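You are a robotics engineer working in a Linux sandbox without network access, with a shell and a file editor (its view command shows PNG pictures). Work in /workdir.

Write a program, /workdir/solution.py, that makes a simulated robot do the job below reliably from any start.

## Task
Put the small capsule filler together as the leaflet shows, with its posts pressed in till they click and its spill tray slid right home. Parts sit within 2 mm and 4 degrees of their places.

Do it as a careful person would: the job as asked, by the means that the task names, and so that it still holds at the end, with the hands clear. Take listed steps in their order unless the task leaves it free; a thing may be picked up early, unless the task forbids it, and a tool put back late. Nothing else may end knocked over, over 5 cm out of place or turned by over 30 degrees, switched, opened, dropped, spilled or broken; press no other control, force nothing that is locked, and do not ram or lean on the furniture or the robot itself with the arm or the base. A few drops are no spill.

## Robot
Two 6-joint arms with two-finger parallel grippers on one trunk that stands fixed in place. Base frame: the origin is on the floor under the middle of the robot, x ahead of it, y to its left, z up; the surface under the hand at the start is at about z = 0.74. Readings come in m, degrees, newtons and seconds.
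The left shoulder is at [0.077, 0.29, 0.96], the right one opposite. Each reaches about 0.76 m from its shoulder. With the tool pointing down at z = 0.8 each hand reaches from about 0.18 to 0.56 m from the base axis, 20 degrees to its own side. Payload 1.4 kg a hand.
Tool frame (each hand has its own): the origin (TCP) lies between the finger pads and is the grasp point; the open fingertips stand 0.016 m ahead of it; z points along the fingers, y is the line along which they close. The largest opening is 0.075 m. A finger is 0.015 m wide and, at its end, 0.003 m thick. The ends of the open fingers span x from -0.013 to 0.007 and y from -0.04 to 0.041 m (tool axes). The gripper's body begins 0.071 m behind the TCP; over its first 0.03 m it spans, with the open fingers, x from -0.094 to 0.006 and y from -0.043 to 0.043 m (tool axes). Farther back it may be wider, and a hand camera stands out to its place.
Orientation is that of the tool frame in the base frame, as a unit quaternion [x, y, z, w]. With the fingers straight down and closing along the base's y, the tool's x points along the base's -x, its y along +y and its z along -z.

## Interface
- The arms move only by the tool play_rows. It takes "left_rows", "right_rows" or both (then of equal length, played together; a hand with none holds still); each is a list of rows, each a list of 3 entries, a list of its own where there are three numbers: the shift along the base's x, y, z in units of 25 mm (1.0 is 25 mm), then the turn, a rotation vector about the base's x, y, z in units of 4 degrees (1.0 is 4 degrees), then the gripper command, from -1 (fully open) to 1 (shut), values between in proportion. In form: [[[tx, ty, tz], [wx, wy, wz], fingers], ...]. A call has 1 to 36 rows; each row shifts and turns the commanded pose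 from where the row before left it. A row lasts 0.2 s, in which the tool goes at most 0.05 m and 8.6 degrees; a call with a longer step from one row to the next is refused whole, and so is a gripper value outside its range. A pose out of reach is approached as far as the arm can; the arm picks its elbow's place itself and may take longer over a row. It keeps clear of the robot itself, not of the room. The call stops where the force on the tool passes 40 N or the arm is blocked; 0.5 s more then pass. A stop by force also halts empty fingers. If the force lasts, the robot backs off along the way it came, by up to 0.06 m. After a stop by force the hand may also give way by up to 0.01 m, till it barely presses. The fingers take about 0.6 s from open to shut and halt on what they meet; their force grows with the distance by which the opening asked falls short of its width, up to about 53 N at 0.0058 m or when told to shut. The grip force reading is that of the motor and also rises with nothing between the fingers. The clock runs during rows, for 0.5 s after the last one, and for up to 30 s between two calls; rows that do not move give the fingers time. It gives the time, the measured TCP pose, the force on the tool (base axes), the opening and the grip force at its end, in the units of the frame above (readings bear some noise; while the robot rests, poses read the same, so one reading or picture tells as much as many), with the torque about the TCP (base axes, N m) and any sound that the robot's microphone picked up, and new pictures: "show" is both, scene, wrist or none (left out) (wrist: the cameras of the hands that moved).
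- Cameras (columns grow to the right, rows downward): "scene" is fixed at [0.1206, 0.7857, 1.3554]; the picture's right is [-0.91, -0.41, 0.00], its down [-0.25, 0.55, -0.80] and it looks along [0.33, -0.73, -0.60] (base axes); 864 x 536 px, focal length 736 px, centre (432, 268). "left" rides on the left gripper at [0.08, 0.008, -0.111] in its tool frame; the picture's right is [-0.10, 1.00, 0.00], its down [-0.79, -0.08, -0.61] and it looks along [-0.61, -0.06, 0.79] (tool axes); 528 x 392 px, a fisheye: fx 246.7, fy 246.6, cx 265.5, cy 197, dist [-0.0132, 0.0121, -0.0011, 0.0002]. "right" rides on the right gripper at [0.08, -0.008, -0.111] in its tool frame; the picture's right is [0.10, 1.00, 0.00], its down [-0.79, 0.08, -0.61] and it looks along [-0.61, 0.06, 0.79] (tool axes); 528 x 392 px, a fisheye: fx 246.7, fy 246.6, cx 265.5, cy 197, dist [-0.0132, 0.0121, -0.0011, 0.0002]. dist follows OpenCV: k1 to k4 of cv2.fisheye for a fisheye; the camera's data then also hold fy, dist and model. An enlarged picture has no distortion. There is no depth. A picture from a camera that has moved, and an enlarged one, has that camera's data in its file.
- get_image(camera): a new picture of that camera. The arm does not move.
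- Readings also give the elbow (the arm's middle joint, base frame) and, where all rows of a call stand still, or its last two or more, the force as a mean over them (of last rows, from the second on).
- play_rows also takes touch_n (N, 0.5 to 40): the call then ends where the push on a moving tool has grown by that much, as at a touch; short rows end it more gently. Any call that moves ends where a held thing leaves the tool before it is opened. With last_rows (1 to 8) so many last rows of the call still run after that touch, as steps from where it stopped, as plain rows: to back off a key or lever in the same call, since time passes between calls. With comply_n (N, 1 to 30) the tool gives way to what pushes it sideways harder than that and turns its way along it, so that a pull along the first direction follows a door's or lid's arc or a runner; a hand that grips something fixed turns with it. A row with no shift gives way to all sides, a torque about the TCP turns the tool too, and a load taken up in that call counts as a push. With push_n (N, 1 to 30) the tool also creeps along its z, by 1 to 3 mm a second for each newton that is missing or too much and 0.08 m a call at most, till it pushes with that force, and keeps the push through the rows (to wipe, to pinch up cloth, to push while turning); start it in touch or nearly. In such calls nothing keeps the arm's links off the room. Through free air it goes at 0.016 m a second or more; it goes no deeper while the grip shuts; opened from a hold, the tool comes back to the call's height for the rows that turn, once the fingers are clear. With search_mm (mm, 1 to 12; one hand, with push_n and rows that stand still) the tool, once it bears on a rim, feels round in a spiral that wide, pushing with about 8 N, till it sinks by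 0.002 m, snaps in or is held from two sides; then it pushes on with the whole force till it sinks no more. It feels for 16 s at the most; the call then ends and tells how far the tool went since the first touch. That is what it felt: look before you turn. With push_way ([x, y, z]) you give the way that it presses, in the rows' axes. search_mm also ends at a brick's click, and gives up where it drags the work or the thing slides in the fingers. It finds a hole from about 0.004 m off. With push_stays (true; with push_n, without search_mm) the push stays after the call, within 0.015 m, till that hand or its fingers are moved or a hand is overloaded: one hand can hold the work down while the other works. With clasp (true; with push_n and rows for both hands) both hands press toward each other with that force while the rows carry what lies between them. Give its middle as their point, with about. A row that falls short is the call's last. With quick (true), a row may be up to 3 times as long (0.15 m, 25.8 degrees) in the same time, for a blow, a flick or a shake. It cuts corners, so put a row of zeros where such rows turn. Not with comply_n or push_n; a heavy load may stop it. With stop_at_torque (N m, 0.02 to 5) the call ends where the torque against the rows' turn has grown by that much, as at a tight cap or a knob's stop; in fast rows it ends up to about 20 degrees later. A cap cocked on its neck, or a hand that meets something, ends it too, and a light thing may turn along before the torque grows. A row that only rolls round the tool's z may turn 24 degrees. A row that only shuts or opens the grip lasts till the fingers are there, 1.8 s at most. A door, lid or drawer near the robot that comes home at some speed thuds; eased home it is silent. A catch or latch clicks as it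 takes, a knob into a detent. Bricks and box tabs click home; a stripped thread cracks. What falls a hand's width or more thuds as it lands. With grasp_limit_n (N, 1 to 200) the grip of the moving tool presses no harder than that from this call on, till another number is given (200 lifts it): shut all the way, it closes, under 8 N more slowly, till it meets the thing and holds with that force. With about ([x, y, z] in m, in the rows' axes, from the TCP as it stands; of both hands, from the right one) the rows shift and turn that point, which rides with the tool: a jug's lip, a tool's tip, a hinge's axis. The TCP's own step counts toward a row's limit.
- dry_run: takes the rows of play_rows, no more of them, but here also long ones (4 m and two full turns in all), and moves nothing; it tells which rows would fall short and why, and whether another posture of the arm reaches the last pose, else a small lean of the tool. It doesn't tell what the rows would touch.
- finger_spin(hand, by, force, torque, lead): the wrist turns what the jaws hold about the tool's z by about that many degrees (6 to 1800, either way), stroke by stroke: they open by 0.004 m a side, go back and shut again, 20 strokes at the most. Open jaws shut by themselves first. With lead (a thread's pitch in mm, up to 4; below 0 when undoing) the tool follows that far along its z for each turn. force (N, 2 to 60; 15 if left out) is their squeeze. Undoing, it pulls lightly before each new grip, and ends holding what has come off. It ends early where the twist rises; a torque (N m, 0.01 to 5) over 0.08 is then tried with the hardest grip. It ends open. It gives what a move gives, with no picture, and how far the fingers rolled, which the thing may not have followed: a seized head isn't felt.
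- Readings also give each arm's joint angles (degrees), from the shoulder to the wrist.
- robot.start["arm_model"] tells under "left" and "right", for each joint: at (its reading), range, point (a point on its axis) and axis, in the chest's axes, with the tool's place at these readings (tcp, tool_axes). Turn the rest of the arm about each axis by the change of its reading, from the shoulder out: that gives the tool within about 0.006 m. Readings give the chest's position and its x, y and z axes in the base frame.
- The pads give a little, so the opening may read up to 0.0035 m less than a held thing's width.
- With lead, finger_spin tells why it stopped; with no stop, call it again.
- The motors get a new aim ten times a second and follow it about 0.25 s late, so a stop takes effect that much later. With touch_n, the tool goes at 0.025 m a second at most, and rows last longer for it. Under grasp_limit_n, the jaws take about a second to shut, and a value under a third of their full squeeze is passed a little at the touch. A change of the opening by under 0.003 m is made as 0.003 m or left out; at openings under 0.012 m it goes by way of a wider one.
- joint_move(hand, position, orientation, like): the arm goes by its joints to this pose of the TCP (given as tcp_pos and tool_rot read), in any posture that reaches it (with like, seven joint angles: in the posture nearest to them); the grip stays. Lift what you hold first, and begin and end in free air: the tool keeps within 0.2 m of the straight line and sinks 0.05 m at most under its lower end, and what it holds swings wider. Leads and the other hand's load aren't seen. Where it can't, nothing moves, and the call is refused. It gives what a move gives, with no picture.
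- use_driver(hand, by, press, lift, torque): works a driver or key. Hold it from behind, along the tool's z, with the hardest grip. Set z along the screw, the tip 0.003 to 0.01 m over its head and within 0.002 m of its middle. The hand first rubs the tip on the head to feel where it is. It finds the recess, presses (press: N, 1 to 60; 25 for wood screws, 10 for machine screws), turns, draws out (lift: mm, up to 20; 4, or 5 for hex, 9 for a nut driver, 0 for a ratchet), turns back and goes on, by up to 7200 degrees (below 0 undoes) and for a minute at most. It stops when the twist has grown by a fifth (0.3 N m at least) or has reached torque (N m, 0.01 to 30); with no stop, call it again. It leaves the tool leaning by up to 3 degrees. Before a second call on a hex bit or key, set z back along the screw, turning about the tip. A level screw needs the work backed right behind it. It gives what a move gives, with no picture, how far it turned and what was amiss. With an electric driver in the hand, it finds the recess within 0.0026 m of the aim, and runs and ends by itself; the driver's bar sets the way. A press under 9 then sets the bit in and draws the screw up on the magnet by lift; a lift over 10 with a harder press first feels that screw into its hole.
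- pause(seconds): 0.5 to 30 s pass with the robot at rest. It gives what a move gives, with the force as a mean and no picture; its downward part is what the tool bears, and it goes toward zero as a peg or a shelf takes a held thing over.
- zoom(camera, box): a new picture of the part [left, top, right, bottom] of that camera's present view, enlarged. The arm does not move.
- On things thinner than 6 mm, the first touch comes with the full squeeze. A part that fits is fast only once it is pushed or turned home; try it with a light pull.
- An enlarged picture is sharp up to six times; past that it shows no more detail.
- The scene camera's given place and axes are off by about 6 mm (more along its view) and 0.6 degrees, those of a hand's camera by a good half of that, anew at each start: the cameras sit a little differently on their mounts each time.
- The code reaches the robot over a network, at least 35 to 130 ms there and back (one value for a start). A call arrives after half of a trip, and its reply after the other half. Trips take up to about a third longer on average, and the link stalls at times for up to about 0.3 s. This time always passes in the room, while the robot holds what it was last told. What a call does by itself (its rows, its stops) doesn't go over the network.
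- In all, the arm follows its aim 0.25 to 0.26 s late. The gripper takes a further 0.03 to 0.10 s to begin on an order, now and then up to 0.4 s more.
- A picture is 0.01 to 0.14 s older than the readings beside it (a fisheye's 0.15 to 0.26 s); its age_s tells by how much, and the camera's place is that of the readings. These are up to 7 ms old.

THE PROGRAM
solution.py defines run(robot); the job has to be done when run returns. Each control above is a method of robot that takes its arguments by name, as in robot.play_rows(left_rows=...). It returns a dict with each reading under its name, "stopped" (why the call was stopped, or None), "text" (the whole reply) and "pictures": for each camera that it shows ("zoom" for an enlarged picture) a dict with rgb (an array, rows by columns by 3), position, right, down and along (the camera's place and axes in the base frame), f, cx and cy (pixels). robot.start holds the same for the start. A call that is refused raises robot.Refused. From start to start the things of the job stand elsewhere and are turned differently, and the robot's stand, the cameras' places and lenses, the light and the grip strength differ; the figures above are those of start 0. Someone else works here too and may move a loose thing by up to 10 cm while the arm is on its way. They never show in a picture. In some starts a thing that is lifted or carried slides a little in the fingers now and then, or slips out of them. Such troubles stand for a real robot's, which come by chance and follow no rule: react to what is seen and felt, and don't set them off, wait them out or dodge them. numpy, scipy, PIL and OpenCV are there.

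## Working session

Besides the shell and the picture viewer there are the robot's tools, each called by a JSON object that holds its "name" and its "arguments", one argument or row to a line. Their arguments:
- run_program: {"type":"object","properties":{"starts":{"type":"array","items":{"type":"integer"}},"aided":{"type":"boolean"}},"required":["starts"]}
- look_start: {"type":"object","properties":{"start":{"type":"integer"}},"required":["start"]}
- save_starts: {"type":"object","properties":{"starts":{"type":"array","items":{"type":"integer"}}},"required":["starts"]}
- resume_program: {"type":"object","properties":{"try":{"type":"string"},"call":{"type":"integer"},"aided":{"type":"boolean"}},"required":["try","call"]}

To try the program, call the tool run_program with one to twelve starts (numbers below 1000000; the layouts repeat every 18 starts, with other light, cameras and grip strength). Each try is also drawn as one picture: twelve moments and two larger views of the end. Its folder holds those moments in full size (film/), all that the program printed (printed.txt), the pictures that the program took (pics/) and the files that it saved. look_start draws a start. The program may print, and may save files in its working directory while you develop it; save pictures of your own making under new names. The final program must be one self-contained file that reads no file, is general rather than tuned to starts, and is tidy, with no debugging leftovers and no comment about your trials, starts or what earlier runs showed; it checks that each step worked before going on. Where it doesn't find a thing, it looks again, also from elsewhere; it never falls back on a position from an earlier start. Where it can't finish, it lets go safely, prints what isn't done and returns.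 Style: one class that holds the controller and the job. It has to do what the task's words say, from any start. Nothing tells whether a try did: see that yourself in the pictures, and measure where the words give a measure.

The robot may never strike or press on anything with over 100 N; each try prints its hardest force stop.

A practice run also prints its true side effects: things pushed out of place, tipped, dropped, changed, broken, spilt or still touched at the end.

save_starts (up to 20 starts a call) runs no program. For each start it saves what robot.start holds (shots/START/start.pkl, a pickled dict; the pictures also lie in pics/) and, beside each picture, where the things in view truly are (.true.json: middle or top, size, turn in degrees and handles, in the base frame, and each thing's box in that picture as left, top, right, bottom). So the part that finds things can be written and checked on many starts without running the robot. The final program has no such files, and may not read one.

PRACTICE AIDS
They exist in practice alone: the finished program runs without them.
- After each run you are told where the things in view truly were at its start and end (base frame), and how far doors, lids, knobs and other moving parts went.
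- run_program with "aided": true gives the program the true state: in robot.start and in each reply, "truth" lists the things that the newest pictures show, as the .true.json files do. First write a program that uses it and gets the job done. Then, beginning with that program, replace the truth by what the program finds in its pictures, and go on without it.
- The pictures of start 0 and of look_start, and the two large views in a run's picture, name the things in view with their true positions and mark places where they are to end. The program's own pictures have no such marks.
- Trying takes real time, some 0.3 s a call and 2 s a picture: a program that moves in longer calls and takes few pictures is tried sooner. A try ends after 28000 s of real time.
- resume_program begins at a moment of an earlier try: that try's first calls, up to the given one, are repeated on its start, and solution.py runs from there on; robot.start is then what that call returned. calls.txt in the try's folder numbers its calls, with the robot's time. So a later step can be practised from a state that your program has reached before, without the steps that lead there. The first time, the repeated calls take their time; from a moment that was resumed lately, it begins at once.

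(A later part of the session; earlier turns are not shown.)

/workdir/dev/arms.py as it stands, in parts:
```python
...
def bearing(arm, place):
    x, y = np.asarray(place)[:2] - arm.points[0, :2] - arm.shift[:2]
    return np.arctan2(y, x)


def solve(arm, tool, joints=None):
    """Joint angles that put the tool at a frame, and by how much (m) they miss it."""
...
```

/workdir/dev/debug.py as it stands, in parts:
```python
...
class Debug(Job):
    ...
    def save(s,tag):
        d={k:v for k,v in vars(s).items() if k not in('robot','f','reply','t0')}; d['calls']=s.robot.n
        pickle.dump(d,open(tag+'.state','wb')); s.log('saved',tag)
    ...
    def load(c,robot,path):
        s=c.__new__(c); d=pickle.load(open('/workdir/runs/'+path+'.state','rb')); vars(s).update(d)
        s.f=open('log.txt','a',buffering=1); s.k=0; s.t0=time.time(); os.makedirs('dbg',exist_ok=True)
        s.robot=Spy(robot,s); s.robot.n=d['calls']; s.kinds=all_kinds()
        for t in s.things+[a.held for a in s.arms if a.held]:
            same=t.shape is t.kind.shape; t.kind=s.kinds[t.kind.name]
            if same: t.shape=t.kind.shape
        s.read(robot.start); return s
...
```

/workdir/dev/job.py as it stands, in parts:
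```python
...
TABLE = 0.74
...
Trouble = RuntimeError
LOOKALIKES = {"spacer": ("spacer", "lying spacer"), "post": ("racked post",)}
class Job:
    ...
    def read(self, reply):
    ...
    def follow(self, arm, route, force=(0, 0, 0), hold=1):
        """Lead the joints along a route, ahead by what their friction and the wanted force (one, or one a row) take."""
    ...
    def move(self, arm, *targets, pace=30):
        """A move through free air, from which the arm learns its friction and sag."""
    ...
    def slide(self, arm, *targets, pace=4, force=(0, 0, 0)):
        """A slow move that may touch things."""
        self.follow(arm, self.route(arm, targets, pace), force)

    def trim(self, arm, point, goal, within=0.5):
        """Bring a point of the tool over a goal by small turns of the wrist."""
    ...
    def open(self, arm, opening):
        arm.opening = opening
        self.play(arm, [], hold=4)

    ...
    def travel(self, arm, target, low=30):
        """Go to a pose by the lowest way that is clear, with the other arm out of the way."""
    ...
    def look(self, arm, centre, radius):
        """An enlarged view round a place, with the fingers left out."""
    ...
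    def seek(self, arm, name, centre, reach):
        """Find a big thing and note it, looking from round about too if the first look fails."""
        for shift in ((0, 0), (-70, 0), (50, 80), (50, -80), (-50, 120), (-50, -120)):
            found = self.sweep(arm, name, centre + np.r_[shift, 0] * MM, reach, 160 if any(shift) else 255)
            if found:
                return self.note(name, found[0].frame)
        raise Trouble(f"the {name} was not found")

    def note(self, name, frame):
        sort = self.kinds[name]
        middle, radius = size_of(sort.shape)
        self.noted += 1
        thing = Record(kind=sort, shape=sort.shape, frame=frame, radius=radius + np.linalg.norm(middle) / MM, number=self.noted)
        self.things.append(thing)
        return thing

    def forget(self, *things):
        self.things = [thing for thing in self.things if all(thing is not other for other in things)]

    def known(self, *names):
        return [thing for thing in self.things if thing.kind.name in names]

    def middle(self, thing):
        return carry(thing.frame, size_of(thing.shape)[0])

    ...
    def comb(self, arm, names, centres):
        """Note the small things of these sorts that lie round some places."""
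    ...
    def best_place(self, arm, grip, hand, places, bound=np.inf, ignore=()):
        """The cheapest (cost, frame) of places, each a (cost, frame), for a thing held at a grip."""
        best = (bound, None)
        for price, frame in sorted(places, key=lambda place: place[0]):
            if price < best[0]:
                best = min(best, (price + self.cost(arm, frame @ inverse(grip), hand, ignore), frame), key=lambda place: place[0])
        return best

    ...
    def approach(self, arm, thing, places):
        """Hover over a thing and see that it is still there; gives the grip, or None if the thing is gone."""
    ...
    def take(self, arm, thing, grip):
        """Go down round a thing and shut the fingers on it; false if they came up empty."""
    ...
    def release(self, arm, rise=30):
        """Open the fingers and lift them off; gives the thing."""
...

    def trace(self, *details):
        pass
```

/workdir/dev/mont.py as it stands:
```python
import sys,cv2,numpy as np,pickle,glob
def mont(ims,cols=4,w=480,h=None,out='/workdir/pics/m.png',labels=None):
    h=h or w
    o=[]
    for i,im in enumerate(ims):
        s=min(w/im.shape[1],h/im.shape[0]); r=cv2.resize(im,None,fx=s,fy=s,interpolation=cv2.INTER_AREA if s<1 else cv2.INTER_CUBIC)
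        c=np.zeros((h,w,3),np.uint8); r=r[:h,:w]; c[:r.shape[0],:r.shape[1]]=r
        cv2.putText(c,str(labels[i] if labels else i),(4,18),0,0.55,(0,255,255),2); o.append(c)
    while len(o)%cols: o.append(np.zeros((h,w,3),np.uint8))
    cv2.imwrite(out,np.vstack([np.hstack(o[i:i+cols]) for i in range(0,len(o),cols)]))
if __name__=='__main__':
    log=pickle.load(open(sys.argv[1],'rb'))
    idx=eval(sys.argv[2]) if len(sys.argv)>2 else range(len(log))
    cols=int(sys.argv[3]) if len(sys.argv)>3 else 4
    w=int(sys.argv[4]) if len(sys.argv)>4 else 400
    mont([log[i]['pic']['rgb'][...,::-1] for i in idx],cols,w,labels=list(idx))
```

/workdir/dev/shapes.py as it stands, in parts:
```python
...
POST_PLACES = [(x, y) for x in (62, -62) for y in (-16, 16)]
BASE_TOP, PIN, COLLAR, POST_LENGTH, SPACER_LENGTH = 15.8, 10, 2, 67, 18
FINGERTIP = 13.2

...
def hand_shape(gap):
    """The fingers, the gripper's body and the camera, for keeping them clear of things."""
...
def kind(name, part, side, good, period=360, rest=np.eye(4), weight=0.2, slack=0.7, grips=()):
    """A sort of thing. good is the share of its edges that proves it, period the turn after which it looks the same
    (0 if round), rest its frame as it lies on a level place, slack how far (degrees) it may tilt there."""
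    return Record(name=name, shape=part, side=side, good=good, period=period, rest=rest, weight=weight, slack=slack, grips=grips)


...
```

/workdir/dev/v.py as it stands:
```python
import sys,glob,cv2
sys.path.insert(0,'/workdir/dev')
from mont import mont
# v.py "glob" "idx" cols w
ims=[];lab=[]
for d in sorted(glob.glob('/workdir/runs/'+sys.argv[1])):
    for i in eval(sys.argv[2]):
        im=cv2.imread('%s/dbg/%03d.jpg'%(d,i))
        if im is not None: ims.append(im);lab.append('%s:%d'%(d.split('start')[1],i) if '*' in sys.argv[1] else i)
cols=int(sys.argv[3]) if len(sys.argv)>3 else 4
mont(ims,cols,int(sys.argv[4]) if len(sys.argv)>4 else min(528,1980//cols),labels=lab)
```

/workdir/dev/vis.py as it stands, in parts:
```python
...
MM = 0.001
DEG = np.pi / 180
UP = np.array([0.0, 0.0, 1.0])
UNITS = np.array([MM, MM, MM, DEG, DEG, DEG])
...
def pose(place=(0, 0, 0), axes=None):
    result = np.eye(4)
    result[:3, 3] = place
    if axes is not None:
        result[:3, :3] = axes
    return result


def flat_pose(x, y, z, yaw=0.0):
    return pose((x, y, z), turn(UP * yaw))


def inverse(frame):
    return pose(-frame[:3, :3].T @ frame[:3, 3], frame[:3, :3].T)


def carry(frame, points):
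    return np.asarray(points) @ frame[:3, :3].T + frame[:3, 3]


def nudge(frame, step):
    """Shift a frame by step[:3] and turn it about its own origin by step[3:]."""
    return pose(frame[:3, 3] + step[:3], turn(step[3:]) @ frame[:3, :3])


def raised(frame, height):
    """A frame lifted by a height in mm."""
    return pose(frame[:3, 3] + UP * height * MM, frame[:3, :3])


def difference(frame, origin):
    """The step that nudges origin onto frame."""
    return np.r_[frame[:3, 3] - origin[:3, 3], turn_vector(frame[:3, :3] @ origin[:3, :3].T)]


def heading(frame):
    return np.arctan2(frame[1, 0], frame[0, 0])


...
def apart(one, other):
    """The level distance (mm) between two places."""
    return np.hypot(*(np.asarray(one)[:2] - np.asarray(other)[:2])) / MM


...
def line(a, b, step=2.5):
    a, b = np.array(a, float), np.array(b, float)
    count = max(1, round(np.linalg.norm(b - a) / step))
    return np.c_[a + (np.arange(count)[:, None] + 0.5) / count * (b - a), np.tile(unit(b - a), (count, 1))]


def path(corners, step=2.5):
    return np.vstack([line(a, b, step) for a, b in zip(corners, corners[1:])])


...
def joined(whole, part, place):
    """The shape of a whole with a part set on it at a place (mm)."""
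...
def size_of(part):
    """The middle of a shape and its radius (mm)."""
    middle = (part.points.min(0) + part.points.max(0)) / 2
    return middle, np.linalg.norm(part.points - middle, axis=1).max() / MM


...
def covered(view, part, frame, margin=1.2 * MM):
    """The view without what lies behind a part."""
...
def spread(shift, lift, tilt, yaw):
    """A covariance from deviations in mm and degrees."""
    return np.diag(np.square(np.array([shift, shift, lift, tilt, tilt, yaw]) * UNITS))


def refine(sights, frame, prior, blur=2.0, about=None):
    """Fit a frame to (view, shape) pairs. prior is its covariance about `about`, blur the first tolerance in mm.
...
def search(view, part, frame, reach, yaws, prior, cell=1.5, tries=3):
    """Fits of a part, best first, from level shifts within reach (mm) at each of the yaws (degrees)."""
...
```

{"name": "run_program", "arguments": {
  "starts": [0,9,17],
  "aided": true
}}

```text
start 0: the program ran to its end; ended at 195 s after 94 calls; force stops 0; side effects: none; picture: runs/016_start0/film.png
truly, at the start (base frame, m): filler base middle [0.363, 0.0, 0.751], turned 171.0 degrees; spill tray middle [0.31, 0.252, 0.753], turned -77.0 degrees; spacer middle [0.505, 0.239, 0.753], turned -165.0 degrees; spacer middle [0.457, 0.407, 0.753], turned -67.0 degrees; spacer middle [0.362, 0.369, 0.753], turned 67.0 degrees; spacer middle [0.352, 0.151, 0.753], turned -156.0 degrees; narrow body plate middle [0.366, -0.209, 0.748], turned -93.0 degrees; narrow middle plate middle [0.448, -0.214, 0.748], turned -93.0 degrees; narrow capping plate middle [0.285, -0.205, 0.75], turned -93.0 degrees; narrow tamper middle [0.359, -0.333, 0.761], turned -3.0 degrees; guide post middle [0.436, 0.367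, 0.777], turned -77.0 degrees; guide post middle [0.448, 0.313, 0.777], turned -77.0 degrees; guide post middle [0.461, 0.258, 0.777], turned -77.0 degrees; guide post middle [0.473, 0.203, 0.777], turned -77.0 degrees; post tray middle [0.372, 0.266, 0.747], turned -77.0 degrees; plate tray middle [0.364, -0.245, 0.744], turned -93.0 degrees
truly, at the end (base frame, m): filler base middle [0.35, -0.002, 0.751], turned -133.0 degrees; spill tray middle [0.31, 0.252, 0.753], turned -77.0 degrees; spacer middle [0.505, 0.239, 0.753], turned -165.0 degrees; spacer middle [0.457, 0.407, 0.753], turned -67.0 degrees; spacer middle [0.362, 0.369, 0.753], turned 67.0 degrees; spacer middle [0.352, 0.151, 0.753], turned -156.0 degrees; narrow body plate middle [0.366, -0.209, 0.748], turned -93.0 degrees; narrow middle plate middle [0.448, -0.214, 0.748], turned -93.0 degrees; narrow capping plate middle [0.285, -0.205, 0.75], turned -93.0 degrees; narrow tamper middle [0.359, -0.333, 0.761], turned -3.0 degrees; guide post middle [0.436, 0.367, 0.777], turned -77.0 degrees; guide post middle [0.448, 0.313, 0.777], turned -77.0 degrees; guide post middle [0.461, 0.258, 0.777], turned -77.0 degrees; guide post middle [0.473, 0.203, 0.777], turned -77.0 degrees; plate tray middle [0.364, -0.245, 0.744], turned -93.0 degrees; post tray middle [0.372, 0.266, 0.747], turned -77.0 degrees

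start 9: the program ran to its end; ended at 184 s after 93 calls; force stops 0; side effects: none; picture: runs/016_start9/film.png
truly, at the start (base frame, m): filler base middle [0.463, -0.085, 0.751], turned -53.0 degrees; spill tray middle [0.336, 0.168, 0.753], turned -83.0 degrees; spacer middle [0.318, 0.279, 0.753], turned 10.0 degrees; spacer middle [0.352, 0.086, 0.753], turned 81.0 degrees; spacer middle [0.435, 0.19, 0.753], turned -110.0 degrees; spacer middle [0.56, 0.205, 0.746], turned -82.0 degrees; narrow body plate middle [0.389, -0.337, 0.748], turned -91.0 degrees; narrow middle plate middle [0.471, -0.339, 0.748], turned -91.0 degrees; narrow capping plate middle [0.307, -0.336, 0.75], turned -91.0 degrees; narrow tamper middle [0.465, -0.458, 0.761], turned -162.0 degrees; guide post middle [0.473, 0.269, 0.777], turned -83.0 degrees; guide post middle [0.48, 0.213, 0.777], turned -83.0 degrees; guide post middle [0.486, 0.158, 0.777], turned -83.0 degrees; guide post middle [0.493, 0.102, 0.777], turned -83.0 degrees; plate tray middle [0.389, -0.373, 0.744], turned -91.0 degrees; post tray middle [0.399, 0.175, 0.747], turned -83.0 degrees
truly, at the end (base frame, m): filler base middle [0.341, -0.098, 0.751], turned -140.0 degrees; spill tray middle [0.336, 0.168, 0.753], turned -83.0 degrees; spacer middle [0.318, 0.279, 0.753], turned 10.0 degrees; spacer middle [0.352, 0.086, 0.753], turned 81.0 degrees; spacer middle [0.435, 0.19, 0.753], turned -110.0 degrees; spacer middle [0.56, 0.205, 0.746], turned -82.0 degrees; narrow body plate middle [0.389, -0.337, 0.748], turned -91.0 degrees; narrow middle plate middle [0.471, -0.339, 0.748], turned -91.0 degrees; narrow capping plate middle [0.307, -0.336, 0.75], turned -91.0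 degrees; narrow tamper middle [0.465, -0.458, 0.761], turned -162.0 degrees; guide post middle [0.473, 0.269, 0.777], turned -83.0 degrees; guide post middle [0.48, 0.213, 0.777], turned -83.0 degrees; guide post middle [0.486, 0.158, 0.777], turned -83.0 degrees; guide post middle [0.493, 0.102, 0.777], turned -83.0 degrees; post tray middle [0.399, 0.175, 0.747], turned -83.0 degrees; plate tray middle [0.389, -0.373, 0.744], turned -91.0 degrees

start 17: the program ran to its end; ended at 203 s after 95 calls; force stops 0; side effects: none; picture: runs/016_start17/film.png
truly, at the start (base frame, m): filler base middle [0.528, 0.025, 0.751], turned 19.0 degrees; spill tray middle [0.367, 0.293, 0.753], turned -62.0 degrees; spacer middle [0.608, 0.192, 0.749], turned 9.0 degrees; spacer middle [0.539, 0.175, 0.746], turned 63.0 degrees; spacer middle [0.453, 0.43, 0.753], turned 16.0 degrees; spacer middle [0.518, 0.484, 0.746], turned -3.0 degrees; narrow body plate middle [0.503, -0.192, 0.748], turned -90.0 degrees; narrow middle plate middle [0.585, -0.192, 0.748], turned -90.0 degrees; narrow capping plate middle [0.421, -0.192, 0.75], turned -90.0 degrees; narrow tamper middle [0.502, -0.316, 0.761], turned 0.0 degrees; guide post middle [0.545, 0.409, 0.777], turned -90.0 degrees; guide post middle [0.545, 0.353, 0.777], turned -90.0 degrees; guide post middle [0.545, 0.297, 0.777], turned -90.0 degrees; guide post middle [0.545, 0.241, 0.777], turned -90.0 degrees; post tray middle [0.46, 0.325, 0.747], turned -90.0 degrees; plate tray middle [0.503, -0.228, 0.744], turned -90.0 degrees
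truly, at the end (base frame, m): filler base middle [0.418, 0.03, 0.751], turned -135.0 degrees; spill tray middle [0.367, 0.293, 0.753], turned -62.0 degrees; spacer middle [0.608, 0.192, 0.749], turned 9.0 degrees; spacer middle [0.539, 0.175, 0.746], turned 63.0 degrees; spacer middle [0.453, 0.43, 0.753], turned 16.0 degrees; spacer middle [0.518, 0.484, 0.746], turned -3.0 degrees; narrow body plate middle [0.503, -0.192, 0.748], turned -90.0 degrees; narrow middle plate middle [0.585, -0.192, 0.748], turned -90.0 degrees; narrow capping plate middle [0.421, -0.192, 0.75], turned -90.0 degrees; narrow tamper middle [0.502, -0.316, 0.761], turned 0.0 degrees; guide post middle [0.545, 0.409, 0.777], turned -90.0 degrees; guide post middle [0.545, 0.353, 0.777], turned -90.0 degrees; guide post middle [0.545, 0.297, 0.777], turned -90.0 degrees; guide post middle [0.545, 0.241, 0.777], turned -90.0 degrees; plate tray middle [0.503, -0.228, 0.744], turned -90.0 degrees; post tray middle [0.46, 0.325, 0.747], turned -90.0 degrees
```

```bash
cd /workdir; for n in 0 9 17; do echo "== $n"; grep "adjusted" runs/016_start$n/log.txt | sed -n '16p;20p' | cut -c1-170;  grep -v "adjusted" runs/016_start$n/log.txt | sed -n '/^\[[0-9]*\]     /,$p' | cut -c1-150 | ( [ $n = 9 ] && cat || sed -n '/saved survey/,$p' ); done
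```

```text
== 0
[67] adjusted [2. 4. 2. 3. 3. 5. 1. 2. 1. 2. 2. 1. 3. 1. 2. 3.] [-0.01  0.79 -0.04 -2.47 -1.38  4.66] [-7.16 10.24  3.45]
[76] adjusted [2. 5. 2. 5. 2. 7. 1. 2. 1. 2. 2. 1. 3. 1. 2. 3. 2. 3. 2. 2.] [-0.06  0.73  0.95  0.3  -0.01 -1.19] [8.06 3.69 4.03]
[76] saved survey
[76] base goal (361.3 3.5 740.0 yaw 170.9 tilt 0.0) (347.2 -0.6 740.0 yaw -133.3 tilt 0.0)
[76] grip base 0.0 180 8
[79] #43 base 0.59 0.59 0.59 (360.5 1.8 739.6 yaw 170.9 tilt 0.2) 507
[81] #44 base 0.58 0.58 0.58 (360.5 2.6 739.8 yaw 170.8 tilt 0.2) 503
[82] hook [ 1.52  3.53  9.48 -0.07 -0.03  0.1 ]
[83] hooked [-2.03 -1.11  7.34  0.08  0.11 -0.02]
[84] down [-2.3  -1.47  0.96  0.24  0.37  0.09]
[85] gap 71.4 71
[86] lifted (360.1 2.7 750.6 yaw 170.8 tilt 0.5) 71.4
[87] carried (347.8 -1.0 752.4 yaw -133.6 tilt 0.2) 71.4
[88] set (347.3 -0.6 740.6 yaw -133.5 tilt 0.3) 71.4
[92] #45 base 0.55 0.55 0.55 0.55 0.43 (347.8 0.6 739.5 yaw -133.8 tilt 0.7) 533
[94] #46 base 0.53 0.53 0.53 0.43 0.43 (349.2 2.0 739.8 yaw -133.1 tilt 0.4) 530
[94] base goal (349.2 2.0 740.0 yaw -133.1 tilt 0.0) (347.2 -0.6 740.0 yaw -133.4 tilt 0.0)
[94] saved base
== 9
[67] adjusted [2. 1. 3. 2. 2. 3. 2. 2. 1. 2. 2. 2. 3. 2. 4. 3.] [ 0.    0.27  0.63  1.39  0.82 -2.49] [ 8.92 -7.22  0.66]
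[76] adjusted [1. 2. 3. 3. 1. 3. 2. 2. 1. 2. 2. 1. 3. 3. 4. 3. 2. 2. 4. 3.] [-0.34  0.59 -0.2  10.01 -2.58 -2.72] [ 40.22  -0.51 -10.23]
[76]     red plate (309.3 -319.3 744.0 yaw 89.5 tilt 0.0) 0.00
[76]     plate tray (393.2 -358.7 740.0 yaw 89.7 tilt 0.0) 0.00
[76]     yellow plate (474.8 -323.6 741.9 yaw 89.7 tilt 1.2) 0.00
[76]     blue plate (391.9 -323.2 747.2 yaw 90.1 tilt 0.5) 0.00
[76]     tamper (471.2 -443.2 741.8 yaw 18.4 tilt 0.8) 0.00
[76]     spill tray (347.0 167.2 744.0 yaw -82.6 tilt 0.0) 0.00
[76]     post tray (399.2 174.8 740.0 yaw 97.3 tilt 0.0) 0.00
[76]     spacer (315.7 277.8 742.6 yaw 0.1 tilt 0.3) 0.83
[76]     spacer (435.6 188.9 742.2 yaw 0.3 tilt 0.3) 0.89
[76]     racked post (472.9 268.7 743.2 yaw -0.2 tilt 0.4) 0.59
[76]     racked post (486.6 158.1 743.5 yaw -0.0 tilt 0.4) 0.55
[76]     racked post (479.6 213.3 743.6 yaw -0.0 tilt 0.2) 0.54
[76]     lying spacer (564.1 208.0 750.2 yaw 12.9 tilt 89.9) 0.46
[76]     racked post (493.4 96.8 742.8 yaw 1.8 tilt 0.7) 0.52
[76]     spacer (351.4 81.6 743.2 yaw -0.0 tilt 0.2) 0.87
[76]     base (465.3 -76.9 740.0 yaw -52.2 tilt 0.0) 0.00
[76] saved survey
[76] base goal (465.3 -76.9 740.0 yaw -52.2 tilt 0.0) (343.2 -91.9 740.0 yaw -139.4 tilt 0.0)
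[76] grip base 0.0 180 8
[78] #43 base 0.58 0.58 0.58 (466.7 -78.5 739.6 yaw -52.3 tilt 0.4) 507
[80] #44 base 0.58 0.58 0.58 (466.2 -78.2 737.8 yaw -52.4 tilt 0.3) 503
[81] hook [-2.85 -0.8   6.93  0.09  0.03  0.11]
[82] hooked [ 0.58  0.78  6.51 -0.37  0.47  0.17]
[83] down [ 0.7   0.87  0.15 -0.3   0.43 -0.06]
[84] gap 71.4 71
[85] lifted (465.6 -79.8 749.1 yaw -52.3 tilt 0.2) 71.4
[86] carried (341.9 -91.3 751.1 yaw -139.4 tilt 0.3) 71.4
[87] set (342.1 -92.1 741.5 yaw -139.4 tilt 0.3) 71.4
[91] #45 base 0.62 0.62 0.62 0.49 0.37 (342.8 -94.1 739.2 yaw -139.4 tilt 0.0) 523
[93] #46 base 0.61 0.61 0.61 0.47 0.31 (342.8 -92.5 738.4 yaw -139.4 tilt 0.3) 509
[93] base goal (342.7 -92.5 740.0 yaw -139.4 tilt 0.0) (343.2 -91.9 740.0 yaw -139.4 tilt 0.0)
[93] saved base
== 17
[67] adjusted [1. 6. 2. 2. 1. 7. 2. 2. 2. 2. 2. 2. 3. 3. 3. 3.] [ 0.01 -0.37  0.69  3.68 -2.33  2.22] [20.02  1.85 -4.24]
[76] adjusted [2. 6. 2. 1. 2. 8. 2. 2. 2. 2. 2. 2. 3. 3. 3. 3. 3. 4. 3. 4.] [0.02 0.68 0.01 1.91 1.17 1.79] [ 7.94 -1.36  1.25]
[76] saved survey
[76] base goal (529.1 20.9 740.0 yaw 18.3 tilt 0.0) (416.9 32.2 740.0 yaw -136.3 tilt 0.0)
[76] grip base 2.45 0 32
[79] #43 base 0.54 0.54 0.43 (526.2 21.0 739.5 yaw 18.3 tilt 0.3) 490
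[81] #44 base 0.56 0.56 0.56 (526.3 20.8 740.5 yaw 18.2 tilt 0.3) 475
[82] hook [ 1.79 -2.63  5.53 -0.14  0.04  0.1 ]
[83] hooked [ 2.22  0.93  6.71 -0.41 -0.45  0.17]
[84] down [ 0.98  1.76  1.29 -0.22 -0.42 -0.29]
[85] gap 71.4 71
[86] lifted (523.6 24.3 747.8 yaw 18.2 tilt 0.7) 71.4
[88] carried (420.2 32.1 753.5 yaw -136.4 tilt 0.3) 71.0
[89] set (417.8 30.7 742.0 yaw -136.1 tilt 0.3) 71.0
[93] #45 base 0.59 0.59 0.59 0.59 0.59 (417.0 29.1 738.1 yaw -135.5 tilt 0.9) 533
[95] #46 base 0.60 0.60 0.60 0.60 0.45 (416.2 28.6 738.8 yaw -135.4 tilt 0.6) 530
[95] base goal (416.2 28.8 740.0 yaw -135.4 tilt 0.0) (416.9 32.2 740.0 yaw -136.3 tilt 0.0)
[95] saved base
```

```bash
cd /workdir; python3 - <<'E'
s=open('dev/job.py').read()
a=s.index("    def trace(")
s=s[:a]+'''    # ---- fitting parts

    def fetch(self, arm, names, seats):
        """Pick up a part of these sorts in a way that suits one of its seats on the base."""
        places = [(price, self.base.frame @ seat) for price, seat in seats]
        for _ in range(6):
            things = self.known(*names)
            if not things:
                raise Trouble(f"no {names[0]} was found")
            thing = min(things, key=lambda thing: apart(thing.frame[:3, 3], self.base.frame[:3, 3]))
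            grip = self.approach(arm, thing, places)
            if grip and self.take(arm, thing, grip):
                if thing.kind.name == "racked post":
                    self.note("socket", thing.frame)
                    thing.kind = self.kinds["post"]
                    thing.shape = thing.kind.shape
                self.move(arm, raised(self.tool(arm), 24), pace=6)
                self.watch_held(arm)
                return
            self.forget(thing)
            if thing.kind.period:
                self.seek(arm, thing.kind.name, thing.frame[:3, 3], 130)
            else:
                self.comb(arm, names, [thing.frame[:3, 3]])
        raise Trouble(f"the {names[0]} could not be taken")

    def watch_held(self, arm):
        """See how the held part sits in the fingers; gives the view."""
        held, tool = arm.held, self.tool(arm)
        frame = tool @ held.grip
        view = self.look(arm, carry(frame, size_of(held.shape)[0]), size_of(held.shape)[1] + 14)
        lever = frame[:3, 3] - carry(frame, held.pinched)
        mapping = np.kron(np.eye(2), tool[:3, :3])
        mapping[:3, 3:] = np.cross(tool[:3, :3].T, lever).T
        prior = mapping @ np.diag(np.square((1.5, 0.7, 1.2, 0.8, 1.2, 1) * UNITS)) @ mapping.T
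        fit = max((refine([(view, held.shape)], frame, prior, blur) for blur in (1, 2.5)), key=lambda fit: fit.score)
        self.trace("fits", "held " + held.kind.name, view, held.shape, [fit])
        self.trace("in hand", inverse(mapping_fix(mapping)) if 0 else np.linalg.solve(mapping, difference(fit.frame, frame)) / UNITS, arm.gap)
        held.grip = inverse(tool) @ fit.frame
        return view

    def watch_base(self, arm, reach=0, views=()):
        """Correct the base's place from where the hand is now."""
        base = self.base
        views = [self.look(arm, self.middle(base), 100 + reach), *views]
        if arm.held:
            views = [covered(view, arm.held.shape, self.tool(arm) @ arm.held.grip) for view in views]
        level, prior = flat_pose(*base.frame[:2, 3], TABLE, heading(base.frame)), spread(6, 2.5, 0.7, 3)
        frame = search(views[0], base.shape, level, reach, range(-6, 7, 3), prior, 1.5)[0].frame if reach else base.frame
        fit = refine([(view, base.shape) for view in views], frame, prior, 1.5)
        self.trace("fits", "assembly", views[0], base.shape, [fit])
        if fit.score > 0.3:
            base.frame = fit.frame
        return fit.score > 0.3

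    def watch(self, arm, reach=0):
        view = self.watch_held(arm)
        if not self.watch_base(arm, reach, [view]) and not self.watch_base(arm, 30):
            raise Trouble("the base is not where it stood")

    def offset(self, arm, seat):
        """Where the held part is (mm, degrees) from a seat, along the base's axes."""
        return difference(inverse(self.base.frame) @ self.tool(arm) @ arm.held.grip, seat) / UNITS

    def over(self, arm, seat, height):
        """The tool's pose that has the held part a height (mm) over a seat."""
        return self.base.frame @ raised(seat, height) @ inverse(arm.held.grip)

    def bring(self, arm, seats, height):
        """Carry the held part over the best of its seats; gives that seat."""
        hand = hand_shape(min(arm.held.opening, arm.held.gap + 12))
        frame = self.best_place(arm, arm.held.grip, hand, [(price, self.base.frame @ seat) for price, seat in seats])[1]
        if frame is None:
            raise Trouble(f"the {arm.held.kind.name} can't be brought to its place")
        seat = inverse(self.base.frame) @ frame
        self.travel(arm, self.over(arm, seat, height))
        self.watch(arm, 16)
        return seat

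    def line_up(self, arm, seat, height):
        """Hold the part a little height (mm) over its seat, exactly in line."""
        self.move(arm, self.over(arm, seat, height), pace=5)
        self.watch(arm)
        if abs(self.offset(arm, seat)[2] - height) > 2 or np.abs(self.offset(arm, seat)[:2]).max() > 4:
            self.move(arm, self.over(arm, seat, height + 8), self.over(arm, seat, height), pace=5)
            self.watch(arm)
        self.trim(arm, arm.held.grip[:3, 3], (self.base.frame @ seat)[:3, 3])
        self.trace("lined up", self.offset(arm, seat))

    def wiggle(self, arm, force, size=1.0):
        """Bear down (N) while the wrist circles a little (degrees)."""
        angles = np.arange(12) * np.pi / 3
        circle = np.c_[np.zeros((12, 3)), np.cos(angles), np.sin(angles), np.sin(angles / 2)] * size * DEG
        self.follow(arm, [*(arm.joints + circle), arm.joints], -UP * force)

    def thread(self, arm, seat, entry):
        """Lower the held part into or onto its guides, which it meets at a height (mm) over its seat."""
        for attempt in range(8):
            self.line_up(arm, seat, entry + 3)
            self.slide(arm, raised(self.tool(arm), entry - 7 - self.offset(arm, seat)[2]), pace=2.5)
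            self.trace("lowered", self.offset(arm, seat))
            if self.offset(arm, seat)[2] > entry - 3.5:
                self.wiggle(arm, 3)
                self.trace("wiggled", self.offset(arm, seat))
            if self.offset(arm, seat)[2] < entry - 3.5:
                return
            self.watch(arm)
            self.trace("stuck", self.offset(arm, seat))
            self.move(arm, raised(self.tool(arm), 10), pace=5)
        raise Trouble(f"the {arm.held.kind.name} does not go in")

    def press(self, arm, force):
        """Push down with a growing force (N) and let off again."""
        ramp = np.r_[np.linspace(0.2, 1, 7), 1, 1]
        self.follow(arm, [arm.joints] * len(ramp), np.outer(ramp, -UP * force))
        self.trace("pressed", force, self.reply[arm.side + "_wrist_force"], self.sounds)
        self.follow(arm, [arm.joints] * 4, np.outer((0.6, 0.3, 0.1, 0), -UP * force))

    def add(self, thing, seat):
        self.base.shape = joined(self.base.shape, thing.shape, seat[:3, 3] / MM)

    def inspect(self, arm, thing, seat):
        """Where a part that was let go lies (mm, degrees) from its seat."""
        self.watch_base(arm)
        frame = self.base.frame @ seat
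        view = self.look(arm, carry(frame, size_of(thing.shape)[0]), size_of(thing.shape)[1] + 14)
        fit = refine([(view, thing.shape)], frame, spread(2, 2, 1, 2), 1.5)
        self.trace("fits", "set " + thing.kind.name, view, thing.shape, [fit])
        offset = difference(inverse(self.base.frame) @ fit.frame, seat) / UNITS
        self.trace("lies", offset)
        return offset

    def round_seats(self, arm, place):
        yaw = bearing(arm, carry(self.base.frame, place * MM)) - heading(self.base.frame)
        return [(abs(off) / 200, flat_pose(*place * MM, yaw + off * DEG)) for off in range(-150, 181, 30)]

    def fit_spill_tray(self):
        arm, seat = self.left, pose(np.array([0, 0.5, BASE_TOP]) * MM)
        mouth = nudge(seat, np.array([0, -58, 0, 0, 0, 0]) * UNITS)
        self.fetch(arm, ("spill tray",), [(0, mouth)])
        self.bring(arm, [(0, mouth)], 22)
        self.line_up(arm, mouth, 3)
        self.slide(arm, raised(self.tool(arm), -2 - self.offset(arm, mouth)[2]), pace=2.5)
        self.trace("on ledge", self.offset(arm, seat))
        for depth in (-40, -20, 2):
            self.slide(arm, self.over(arm, nudge(seat, np.array([0, depth, 0, 0, 0, 0]) * UNITS), -1.5), pace=3)
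            self.trace("slid", self.offset(arm, seat), self.sounds)
            self.watch(arm)
            self.trace("seen", self.offset(arm, seat))
        thing = self.release(arm)
        self.inspect(arm, thing, seat)
        self.add(thing, seat)

    def fit_post(self, x, y):
        arm = self.left
        seats = self.round_seats(arm, np.array([x, y, BASE_TOP - PIN]))
        self.fetch(arm, LOOKALIKES["post"], seats)
        seat = self.bring(arm, seats, PIN + 20)
        self.thread(arm, seat, PIN)
        self.sounds = []
        for force in (5, 10, 16, 23, 30):
            self.press(arm, force)
            self.trace("depth", self.offset(arm, seat))
            if self.sounds:
                break
        thing = self.release(arm, 35)
        self.inspect(arm, thing, seat)
        self.add(thing, seat)

    def stack(self, arm, names, seats, entry):
        self.fetch(arm, names, seats)
        seat = self.bring(arm, seats, entry + 20)
        self.thread(arm, seat, entry)
        self.slide(arm, raised(self.tool(arm), -2 - self.offset(arm, seat)[2]), pace=4)
        self.trace("down", self.offset(arm, seat))
        if self.offset(arm, seat)[2] > 2:
            self.wiggle(arm, 3)
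            self.trace("wiggled", self.offset(arm, seat))
        thing = self.release(arm, entry + 15)
        self.inspect(arm, thing, seat)
        self.add(thing, seat)

    def fit_spacer(self, x, y):
        self.stack(self.left, ("spacer",), self.round_seats(self.left, np.array([x, y, BASE_TOP + COLLAR])), POST_TOP - BASE_TOP - COLLAR)

    def fit_plate(self, name, height, entry):
        self.stack(self.right, (name,), [(0, flat_pose(0, 0, height * MM, yaw)) for yaw in (0, np.pi)], entry)

'''+s[a:]
s=s.replace("inverse(mapping_fix(mapping)) if 0 else ","")
open('dev/job.py','w').write(s)
s=open('dev/shapes.py').read()
s=s.replace("FINGERTIP = 13.2","POST_TOP = BASE_TOP - PIN + POST_LENGTH\nFINGERTIP = 13.2")
open('dev/shapes.py','w').write(s)
E
cat > solution.py <<'E'
import sys; sys.path.insert(0,'/workdir/dev')
from debug import *
@guard
def run(robot):
    s=Debug.load(robot,'016_start0/base'); s.keep=1
    s.fit_spill_tray(); s.save('spill')
    for x,y in sorted(POST_PLACES,key=lambda p:p[1]): s.fit_post(x,y)
    s.save('posts')
E
```

```text
(no output)
```

{"name": "resume_program", "arguments": {
  "try": "016_start0",
  "call": 94,
  "aided": true
}}

```text
start 0: the program ran to its end; ended at 419 s after 143 calls; force stops 0; side effects: none; picture: runs/017_start0/film.png
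truly, at the start (base frame, m): filler base middle [0.363, 0.0, 0.751], turned 171.0 degrees; spill tray middle [0.31, 0.252, 0.753], turned -77.0 degrees; spacer middle [0.505, 0.239, 0.753], turned -165.0 degrees; spacer middle [0.457, 0.407, 0.753], turned -67.0 degrees; spacer middle [0.362, 0.369, 0.753], turned 67.0 degrees; spacer middle [0.352, 0.151, 0.753], turned -156.0 degrees; narrow body plate middle [0.366, -0.209, 0.748], turned -93.0 degrees; narrow middle plate middle [0.448, -0.214, 0.748], turned -93.0 degrees; narrow capping plate middle [0.285, -0.205, 0.75], turned -93.0 degrees; narrow tamper middle [0.359, -0.333, 0.761], turned -3.0 degrees; guide post middle [0.436, 0.367, 0.777], turned -77.0 degrees; guide post middle [0.448, 0.313, 0.777], turned -77.0 degrees; guide post middle [0.461, 0.258, 0.777], turned -77.0 degrees; guide post middle [0.473, 0.203, 0.777], turned -77.0 degrees; post tray middle [0.372, 0.266, 0.747], turned -77.0 degrees; plate tray middle [0.364, -0.245, 0.744], turned -93.0 degrees
truly, at the end (base frame, m): filler base middle [0.35, -0.002, 0.751], turned -133.0 degrees; spill tray middle [0.341, 0.007, 0.765], turned -133.0 degrees; spacer middle [0.505, 0.239, 0.753], turned -165.0 degrees; spacer middle [0.457, 0.407, 0.753], turned -67.0 degrees; spacer middle [0.362, 0.369, 0.753], turned 67.0 degrees; spacer middle [0.352, 0.151, 0.753], turned -156.0 degrees; narrow body plate middle [0.366, -0.209, 0.748], turned -93.0 degrees; narrow middle plate middle [0.448, -0.214, 0.748], turned -93.0 degrees; narrow capping plate middle [0.285, -0.205, 0.75], turned -93.0 degrees; narrow tamper middle [0.359, -0.333, 0.761], turned -3.0 degrees; guide post middle [0.319, -0.058, 0.78], turned -138.0 degrees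; guide post middle [0.448, 0.313, 0.777], turned -77.0 degrees; guide post middle [0.381, 0.054, 0.78], turned -110.0 degrees; guide post middle [0.296, -0.036, 0.78], turned -119.0 degrees; plate tray middle [0.364, -0.245, 0.744], turned -93.0 degrees; post tray middle [0.372, 0.266, 0.747], turned -77.0 degrees
EXC RuntimeError('no racked post was found')
```

```bash
cd /workdir; cut -c1-170 runs/017_start0/log.txt | grep -v trim | head -95;  python3 dev/v.py "017_start0" "range(1,26)" 5
```

```text
[94] grip spill tray 0.41 0 8
[96] #1 spill tray 0.70 0.69 0.69 (322.4 261.2 744.1 yaw -77.1 tilt 0.5) 430
[98] #2 spill tray 0.72 0.71 0.70 (322.2 261.0 743.8 yaw -77.1 tilt 0.5) 408
[100] at grip [-1.22  0.39 -0.65  0.11  0.26  0.08]
[101] gap 10.8 12
[103] #3 held spill tray 0.70 (322.7 260.3 768.2 yaw -77.3 tilt 0.3) 374
[103] in hand [-0.07  0.    0.05 -0.02  0.05  0.11] 10.8
[105] #4 held spill tray 0.64 (307.8 40.4 776.7 yaw -132.8 tilt 0.0) 374
[105] in hand [-0.18  0.08  0.02  0.13  0.07 -0.13] 10.8
[106] #5 assembly 0.53 (348.3 2.0 740.2 yaw -133.7 tilt 0.4) 776
[108] #6 held spill tray 0.66 (306.6 43.4 757.2 yaw -133.6 tilt 0.4) 374
[108] in hand [ 0.01  0.    0.17 -0.09 -0.09  0.07] 10.8
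[109] #7 assembly 0.50 (349.6 3.8 739.7 yaw -133.3 tilt 0.6) 770
[113] lined up [-0.27 -0.33  0.98  0.42  0.29 -0.35]
[114] on ledge [ -0.21 -57.31   0.18   0.68   0.32  -0.33]
[115] slid [  0.38 -38.15   0.32   0.15  -0.08  -0.11] []
[116] #8 held spill tray 0.66 (322.0 29.2 756.2 yaw -133.4 tilt 0.4) 374
[116] in hand [-0.04 -0.01  0.    0.    0.01 -0.03] 10.8
[117] #9 assembly 0.51 (349.4 3.7 739.9 yaw -133.3 tilt 0.6) 834
[117] seen [  0.19 -38.03   0.06   0.17  -0.04  -0.1 ]
[118] slid [  0.23 -19.76   0.2    0.1    0.01   0.01] []
[119] #10 held spill tray 0.62 (335.3 16.6 756.1 yaw -133.3 tilt 0.5) 374
[119] in hand [-0.02  0.03 -0.07  0.06 -0.03 -0.01] 10.8
[120] #11 assembly 0.51 (349.9 3.6 739.9 yaw -133.3 tilt 0.7) 813
[120] seen [  0.47 -20.24   0.2    0.14  -0.02  -0.06]
[121] slid [ 0.16 -0.02  0.41 -0.22  0.04 -0.08] []
[122] #12 held spill tray 0.59 (350.3 3.1 756.2 yaw -133.4 tilt 1.1) 374
[122] in hand [ 0.18  0.01 -0.27  0.18 -0.04  0.05] 10.8
[123] #13 assembly 0.59 (349.7 3.6 740.2 yaw -133.3 tilt 0.7) 575
[123] seen [-0.07  0.08  0.23 -0.43 -0.06 -0.09]
[126] #14 assembly 0.48 (349.3 3.7 739.5 yaw -133.5 tilt 0.7) 527
[127] #15 set spill tray 0.63 (349.6 3.0 755.6 yaw -133.6 tilt 0.7) 450
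[127] lies [ 0.07  0.15  0.25 -0.25 -1.12 -0.09]
[127] saved spill
[127] grip racked post 0.0 30 13
[129] #16 racked post 0.50 0.50 0.50 (474.0 207.6 741.9 yaw -0.5 tilt 0.6) 159
[131] #17 racked post 0.50 0.50 0.50 (473.4 207.3 741.2 yaw -0.5 tilt 0.8) 158
[134] at grip [-0.31 -0.35  0.42 -0.08 -0.25 -0.04]
[135] gap 6.6 8
[137] #18 held post 0.52 (475.0 207.0 762.9 yaw -13.8 tilt 0.5) 81
[137] in hand [-0.41 -0.12 -0.03  0.13 -0.38 -0.05] 6.6
[139] #19 held post 0.40 (297.1 -29.0 774.1 yaw -54.0 tilt 0.9) 80
[139] in hand [ 0.37 -0.11 -0.13 -0.12  0.39  0.04] 6.6
[140] #20 assembly 0.54 (347.1 0.8 740.4 yaw -133.5 tilt 0.2) 1164
[142] #21 held post 0.50 (291.7 -33.0 760.4 yaw -54.7 tilt 0.1) 82
[142] in hand [ 0.2   0.12 -0.35  0.01 -0.15 -0.01] 6.6
[143] #22 assembly 0.53 (347.1 0.6 739.9 yaw -133.6 tilt 0.1) 1100
[149] lined up [ 0.09 -0.2  14.68 -0.04 -0.26  0.07]
[150] lowered [-0.91  0.44  5.    0.2   0.01  0.09]
[151] pressed 5 [-0.6, 0.0, 2.3] []
[152] depth [-1.94  0.53  1.49  0.24  0.15  0.22]
[153] pressed 10 [0.5, -1.7, 7.6] []
[154] depth [-1.5   0.11  1.33  0.15  0.11  0.1 ]
[155] pressed 16 [0.2, -0.5, 13.3] []
[156] depth [-1.71  0.25  1.61  0.2   0.09  0.11]
[157] reply {'heard': 'snap'}
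[157] pressed 23 [-0.9, 0.9, 20.1] []
[158] depth [-1.17  0.53  0.25  0.17  0.17  0.11]
[159] pressed 30 [1.6, -0.5, 27.2] []
[160] depth [-2.5   0.67 -0.15  0.1   0.12  0.21]
[163] #23 assembly 0.55 (348.7 2.2 740.1 yaw -133.4 tilt 0.2) 861
[164] #24 set post 0.45 (294.0 -32.0 747.2 yaw -54.5 tilt 0.2) 122
[164] lies [ 0.44 -0.25  1.11 -0.01 -0.08 -0.01]
[164] grip racked post 0.0 -30 13
[166] #25 racked post 0.44 0.44 0.44 (460.4 263.0 743.1 yaw 0.0 tilt 0.4) 160
[168] #26 racked post 0.50 0.50 0.31 (460.4 262.8 742.8 yaw 0.0 tilt 0.6) 158
[170] at grip [-0.05  0.5  -1.13  0.34  0.09 -0.  ]
[171] gap 6.6 8
[173] #27 held post 0.50 (462.2 262.8 765.5 yaw -6.6 tilt 0.3) 80
[173] in hand [ 0.29 -0.04  0.18 -0.05 -0.73  0.02] 6.6
[175] #28 held post 0.40 (380.6 61.4 774.9 yaw -37.8 tilt 0.8) 83
[175] in hand [ 0.34 -0.05 -0.12 -0.14  0.43  0.05] 6.6
[176] #29 assembly 0.56 (347.5 1.8 739.7 yaw -133.6 tilt 0.4) 1254
[178] #30 held post 0.45 (379.5 59.5 759.6 yaw -37.9 tilt 0.4) 81
[178] in hand [ 0.06 -0.04 -0.03 -0.03 -0.06  0.01] 6.6
[179] #31 assembly 0.55 (347.3 1.5 739.8 yaw -133.5 tilt 0.4) 1182
[183] lined up [-0.58  0.17 14.06  0.17 -0.32 -0.48]
[184] lowered [-1.34  0.18  3.97 -0.05 -0.13 -0.4 ]
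[185] pressed 5 [0.2, -0.1, 2.5] []
[186] depth [-1.48 -0.25  2.55 -0.16 -0.14 -0.41]
[187] pressed 10 [1.2, -1.2, 8.1] []
[188] depth [-1.69 -0.19  1.73 -0.18 -0.14 -0.4 ]
[189] reply {'heard': 'snap'}
[189] pressed 16 [-0.8, 0.4, 14.5] []
[190] depth [-2.48  0.13  0.5  -0.13 -0.02 -0.39]
[191] pressed 23 [-0.6, 0.6, 21.1] []
[192] depth [-1.47 -0.37  0.23 -0.2  -0.04 -0.39]
[193] pressed 30 [-0.2, -0.2, 26.6] []
[194] depth [-2.13 -0.42  0.33 -0.17 -0.12 -0.47]
[197] #32 assembly 0.56 (349.6 3.0 740.4 yaw -133.3 tilt 0.5) 910
[198] #33 set post 0.43 (380.6 58.8 745.9 yaw -37.5 tilt 0.3) 122
[198] lies [ 0.18  0.24  0.01  0.05  0.21 -0.01]
[198] grip racked post 0.01 0 13
[200] #34 racked post 0.56 0.56 0.56 (436.1 372.3 742.6 yaw 0.4 tilt 0.8) 160
[202] #35 racked post 0.55 0.55 0.55 (436.0 371.5 741.6 yaw 0.3 tilt 0.8) 159
```

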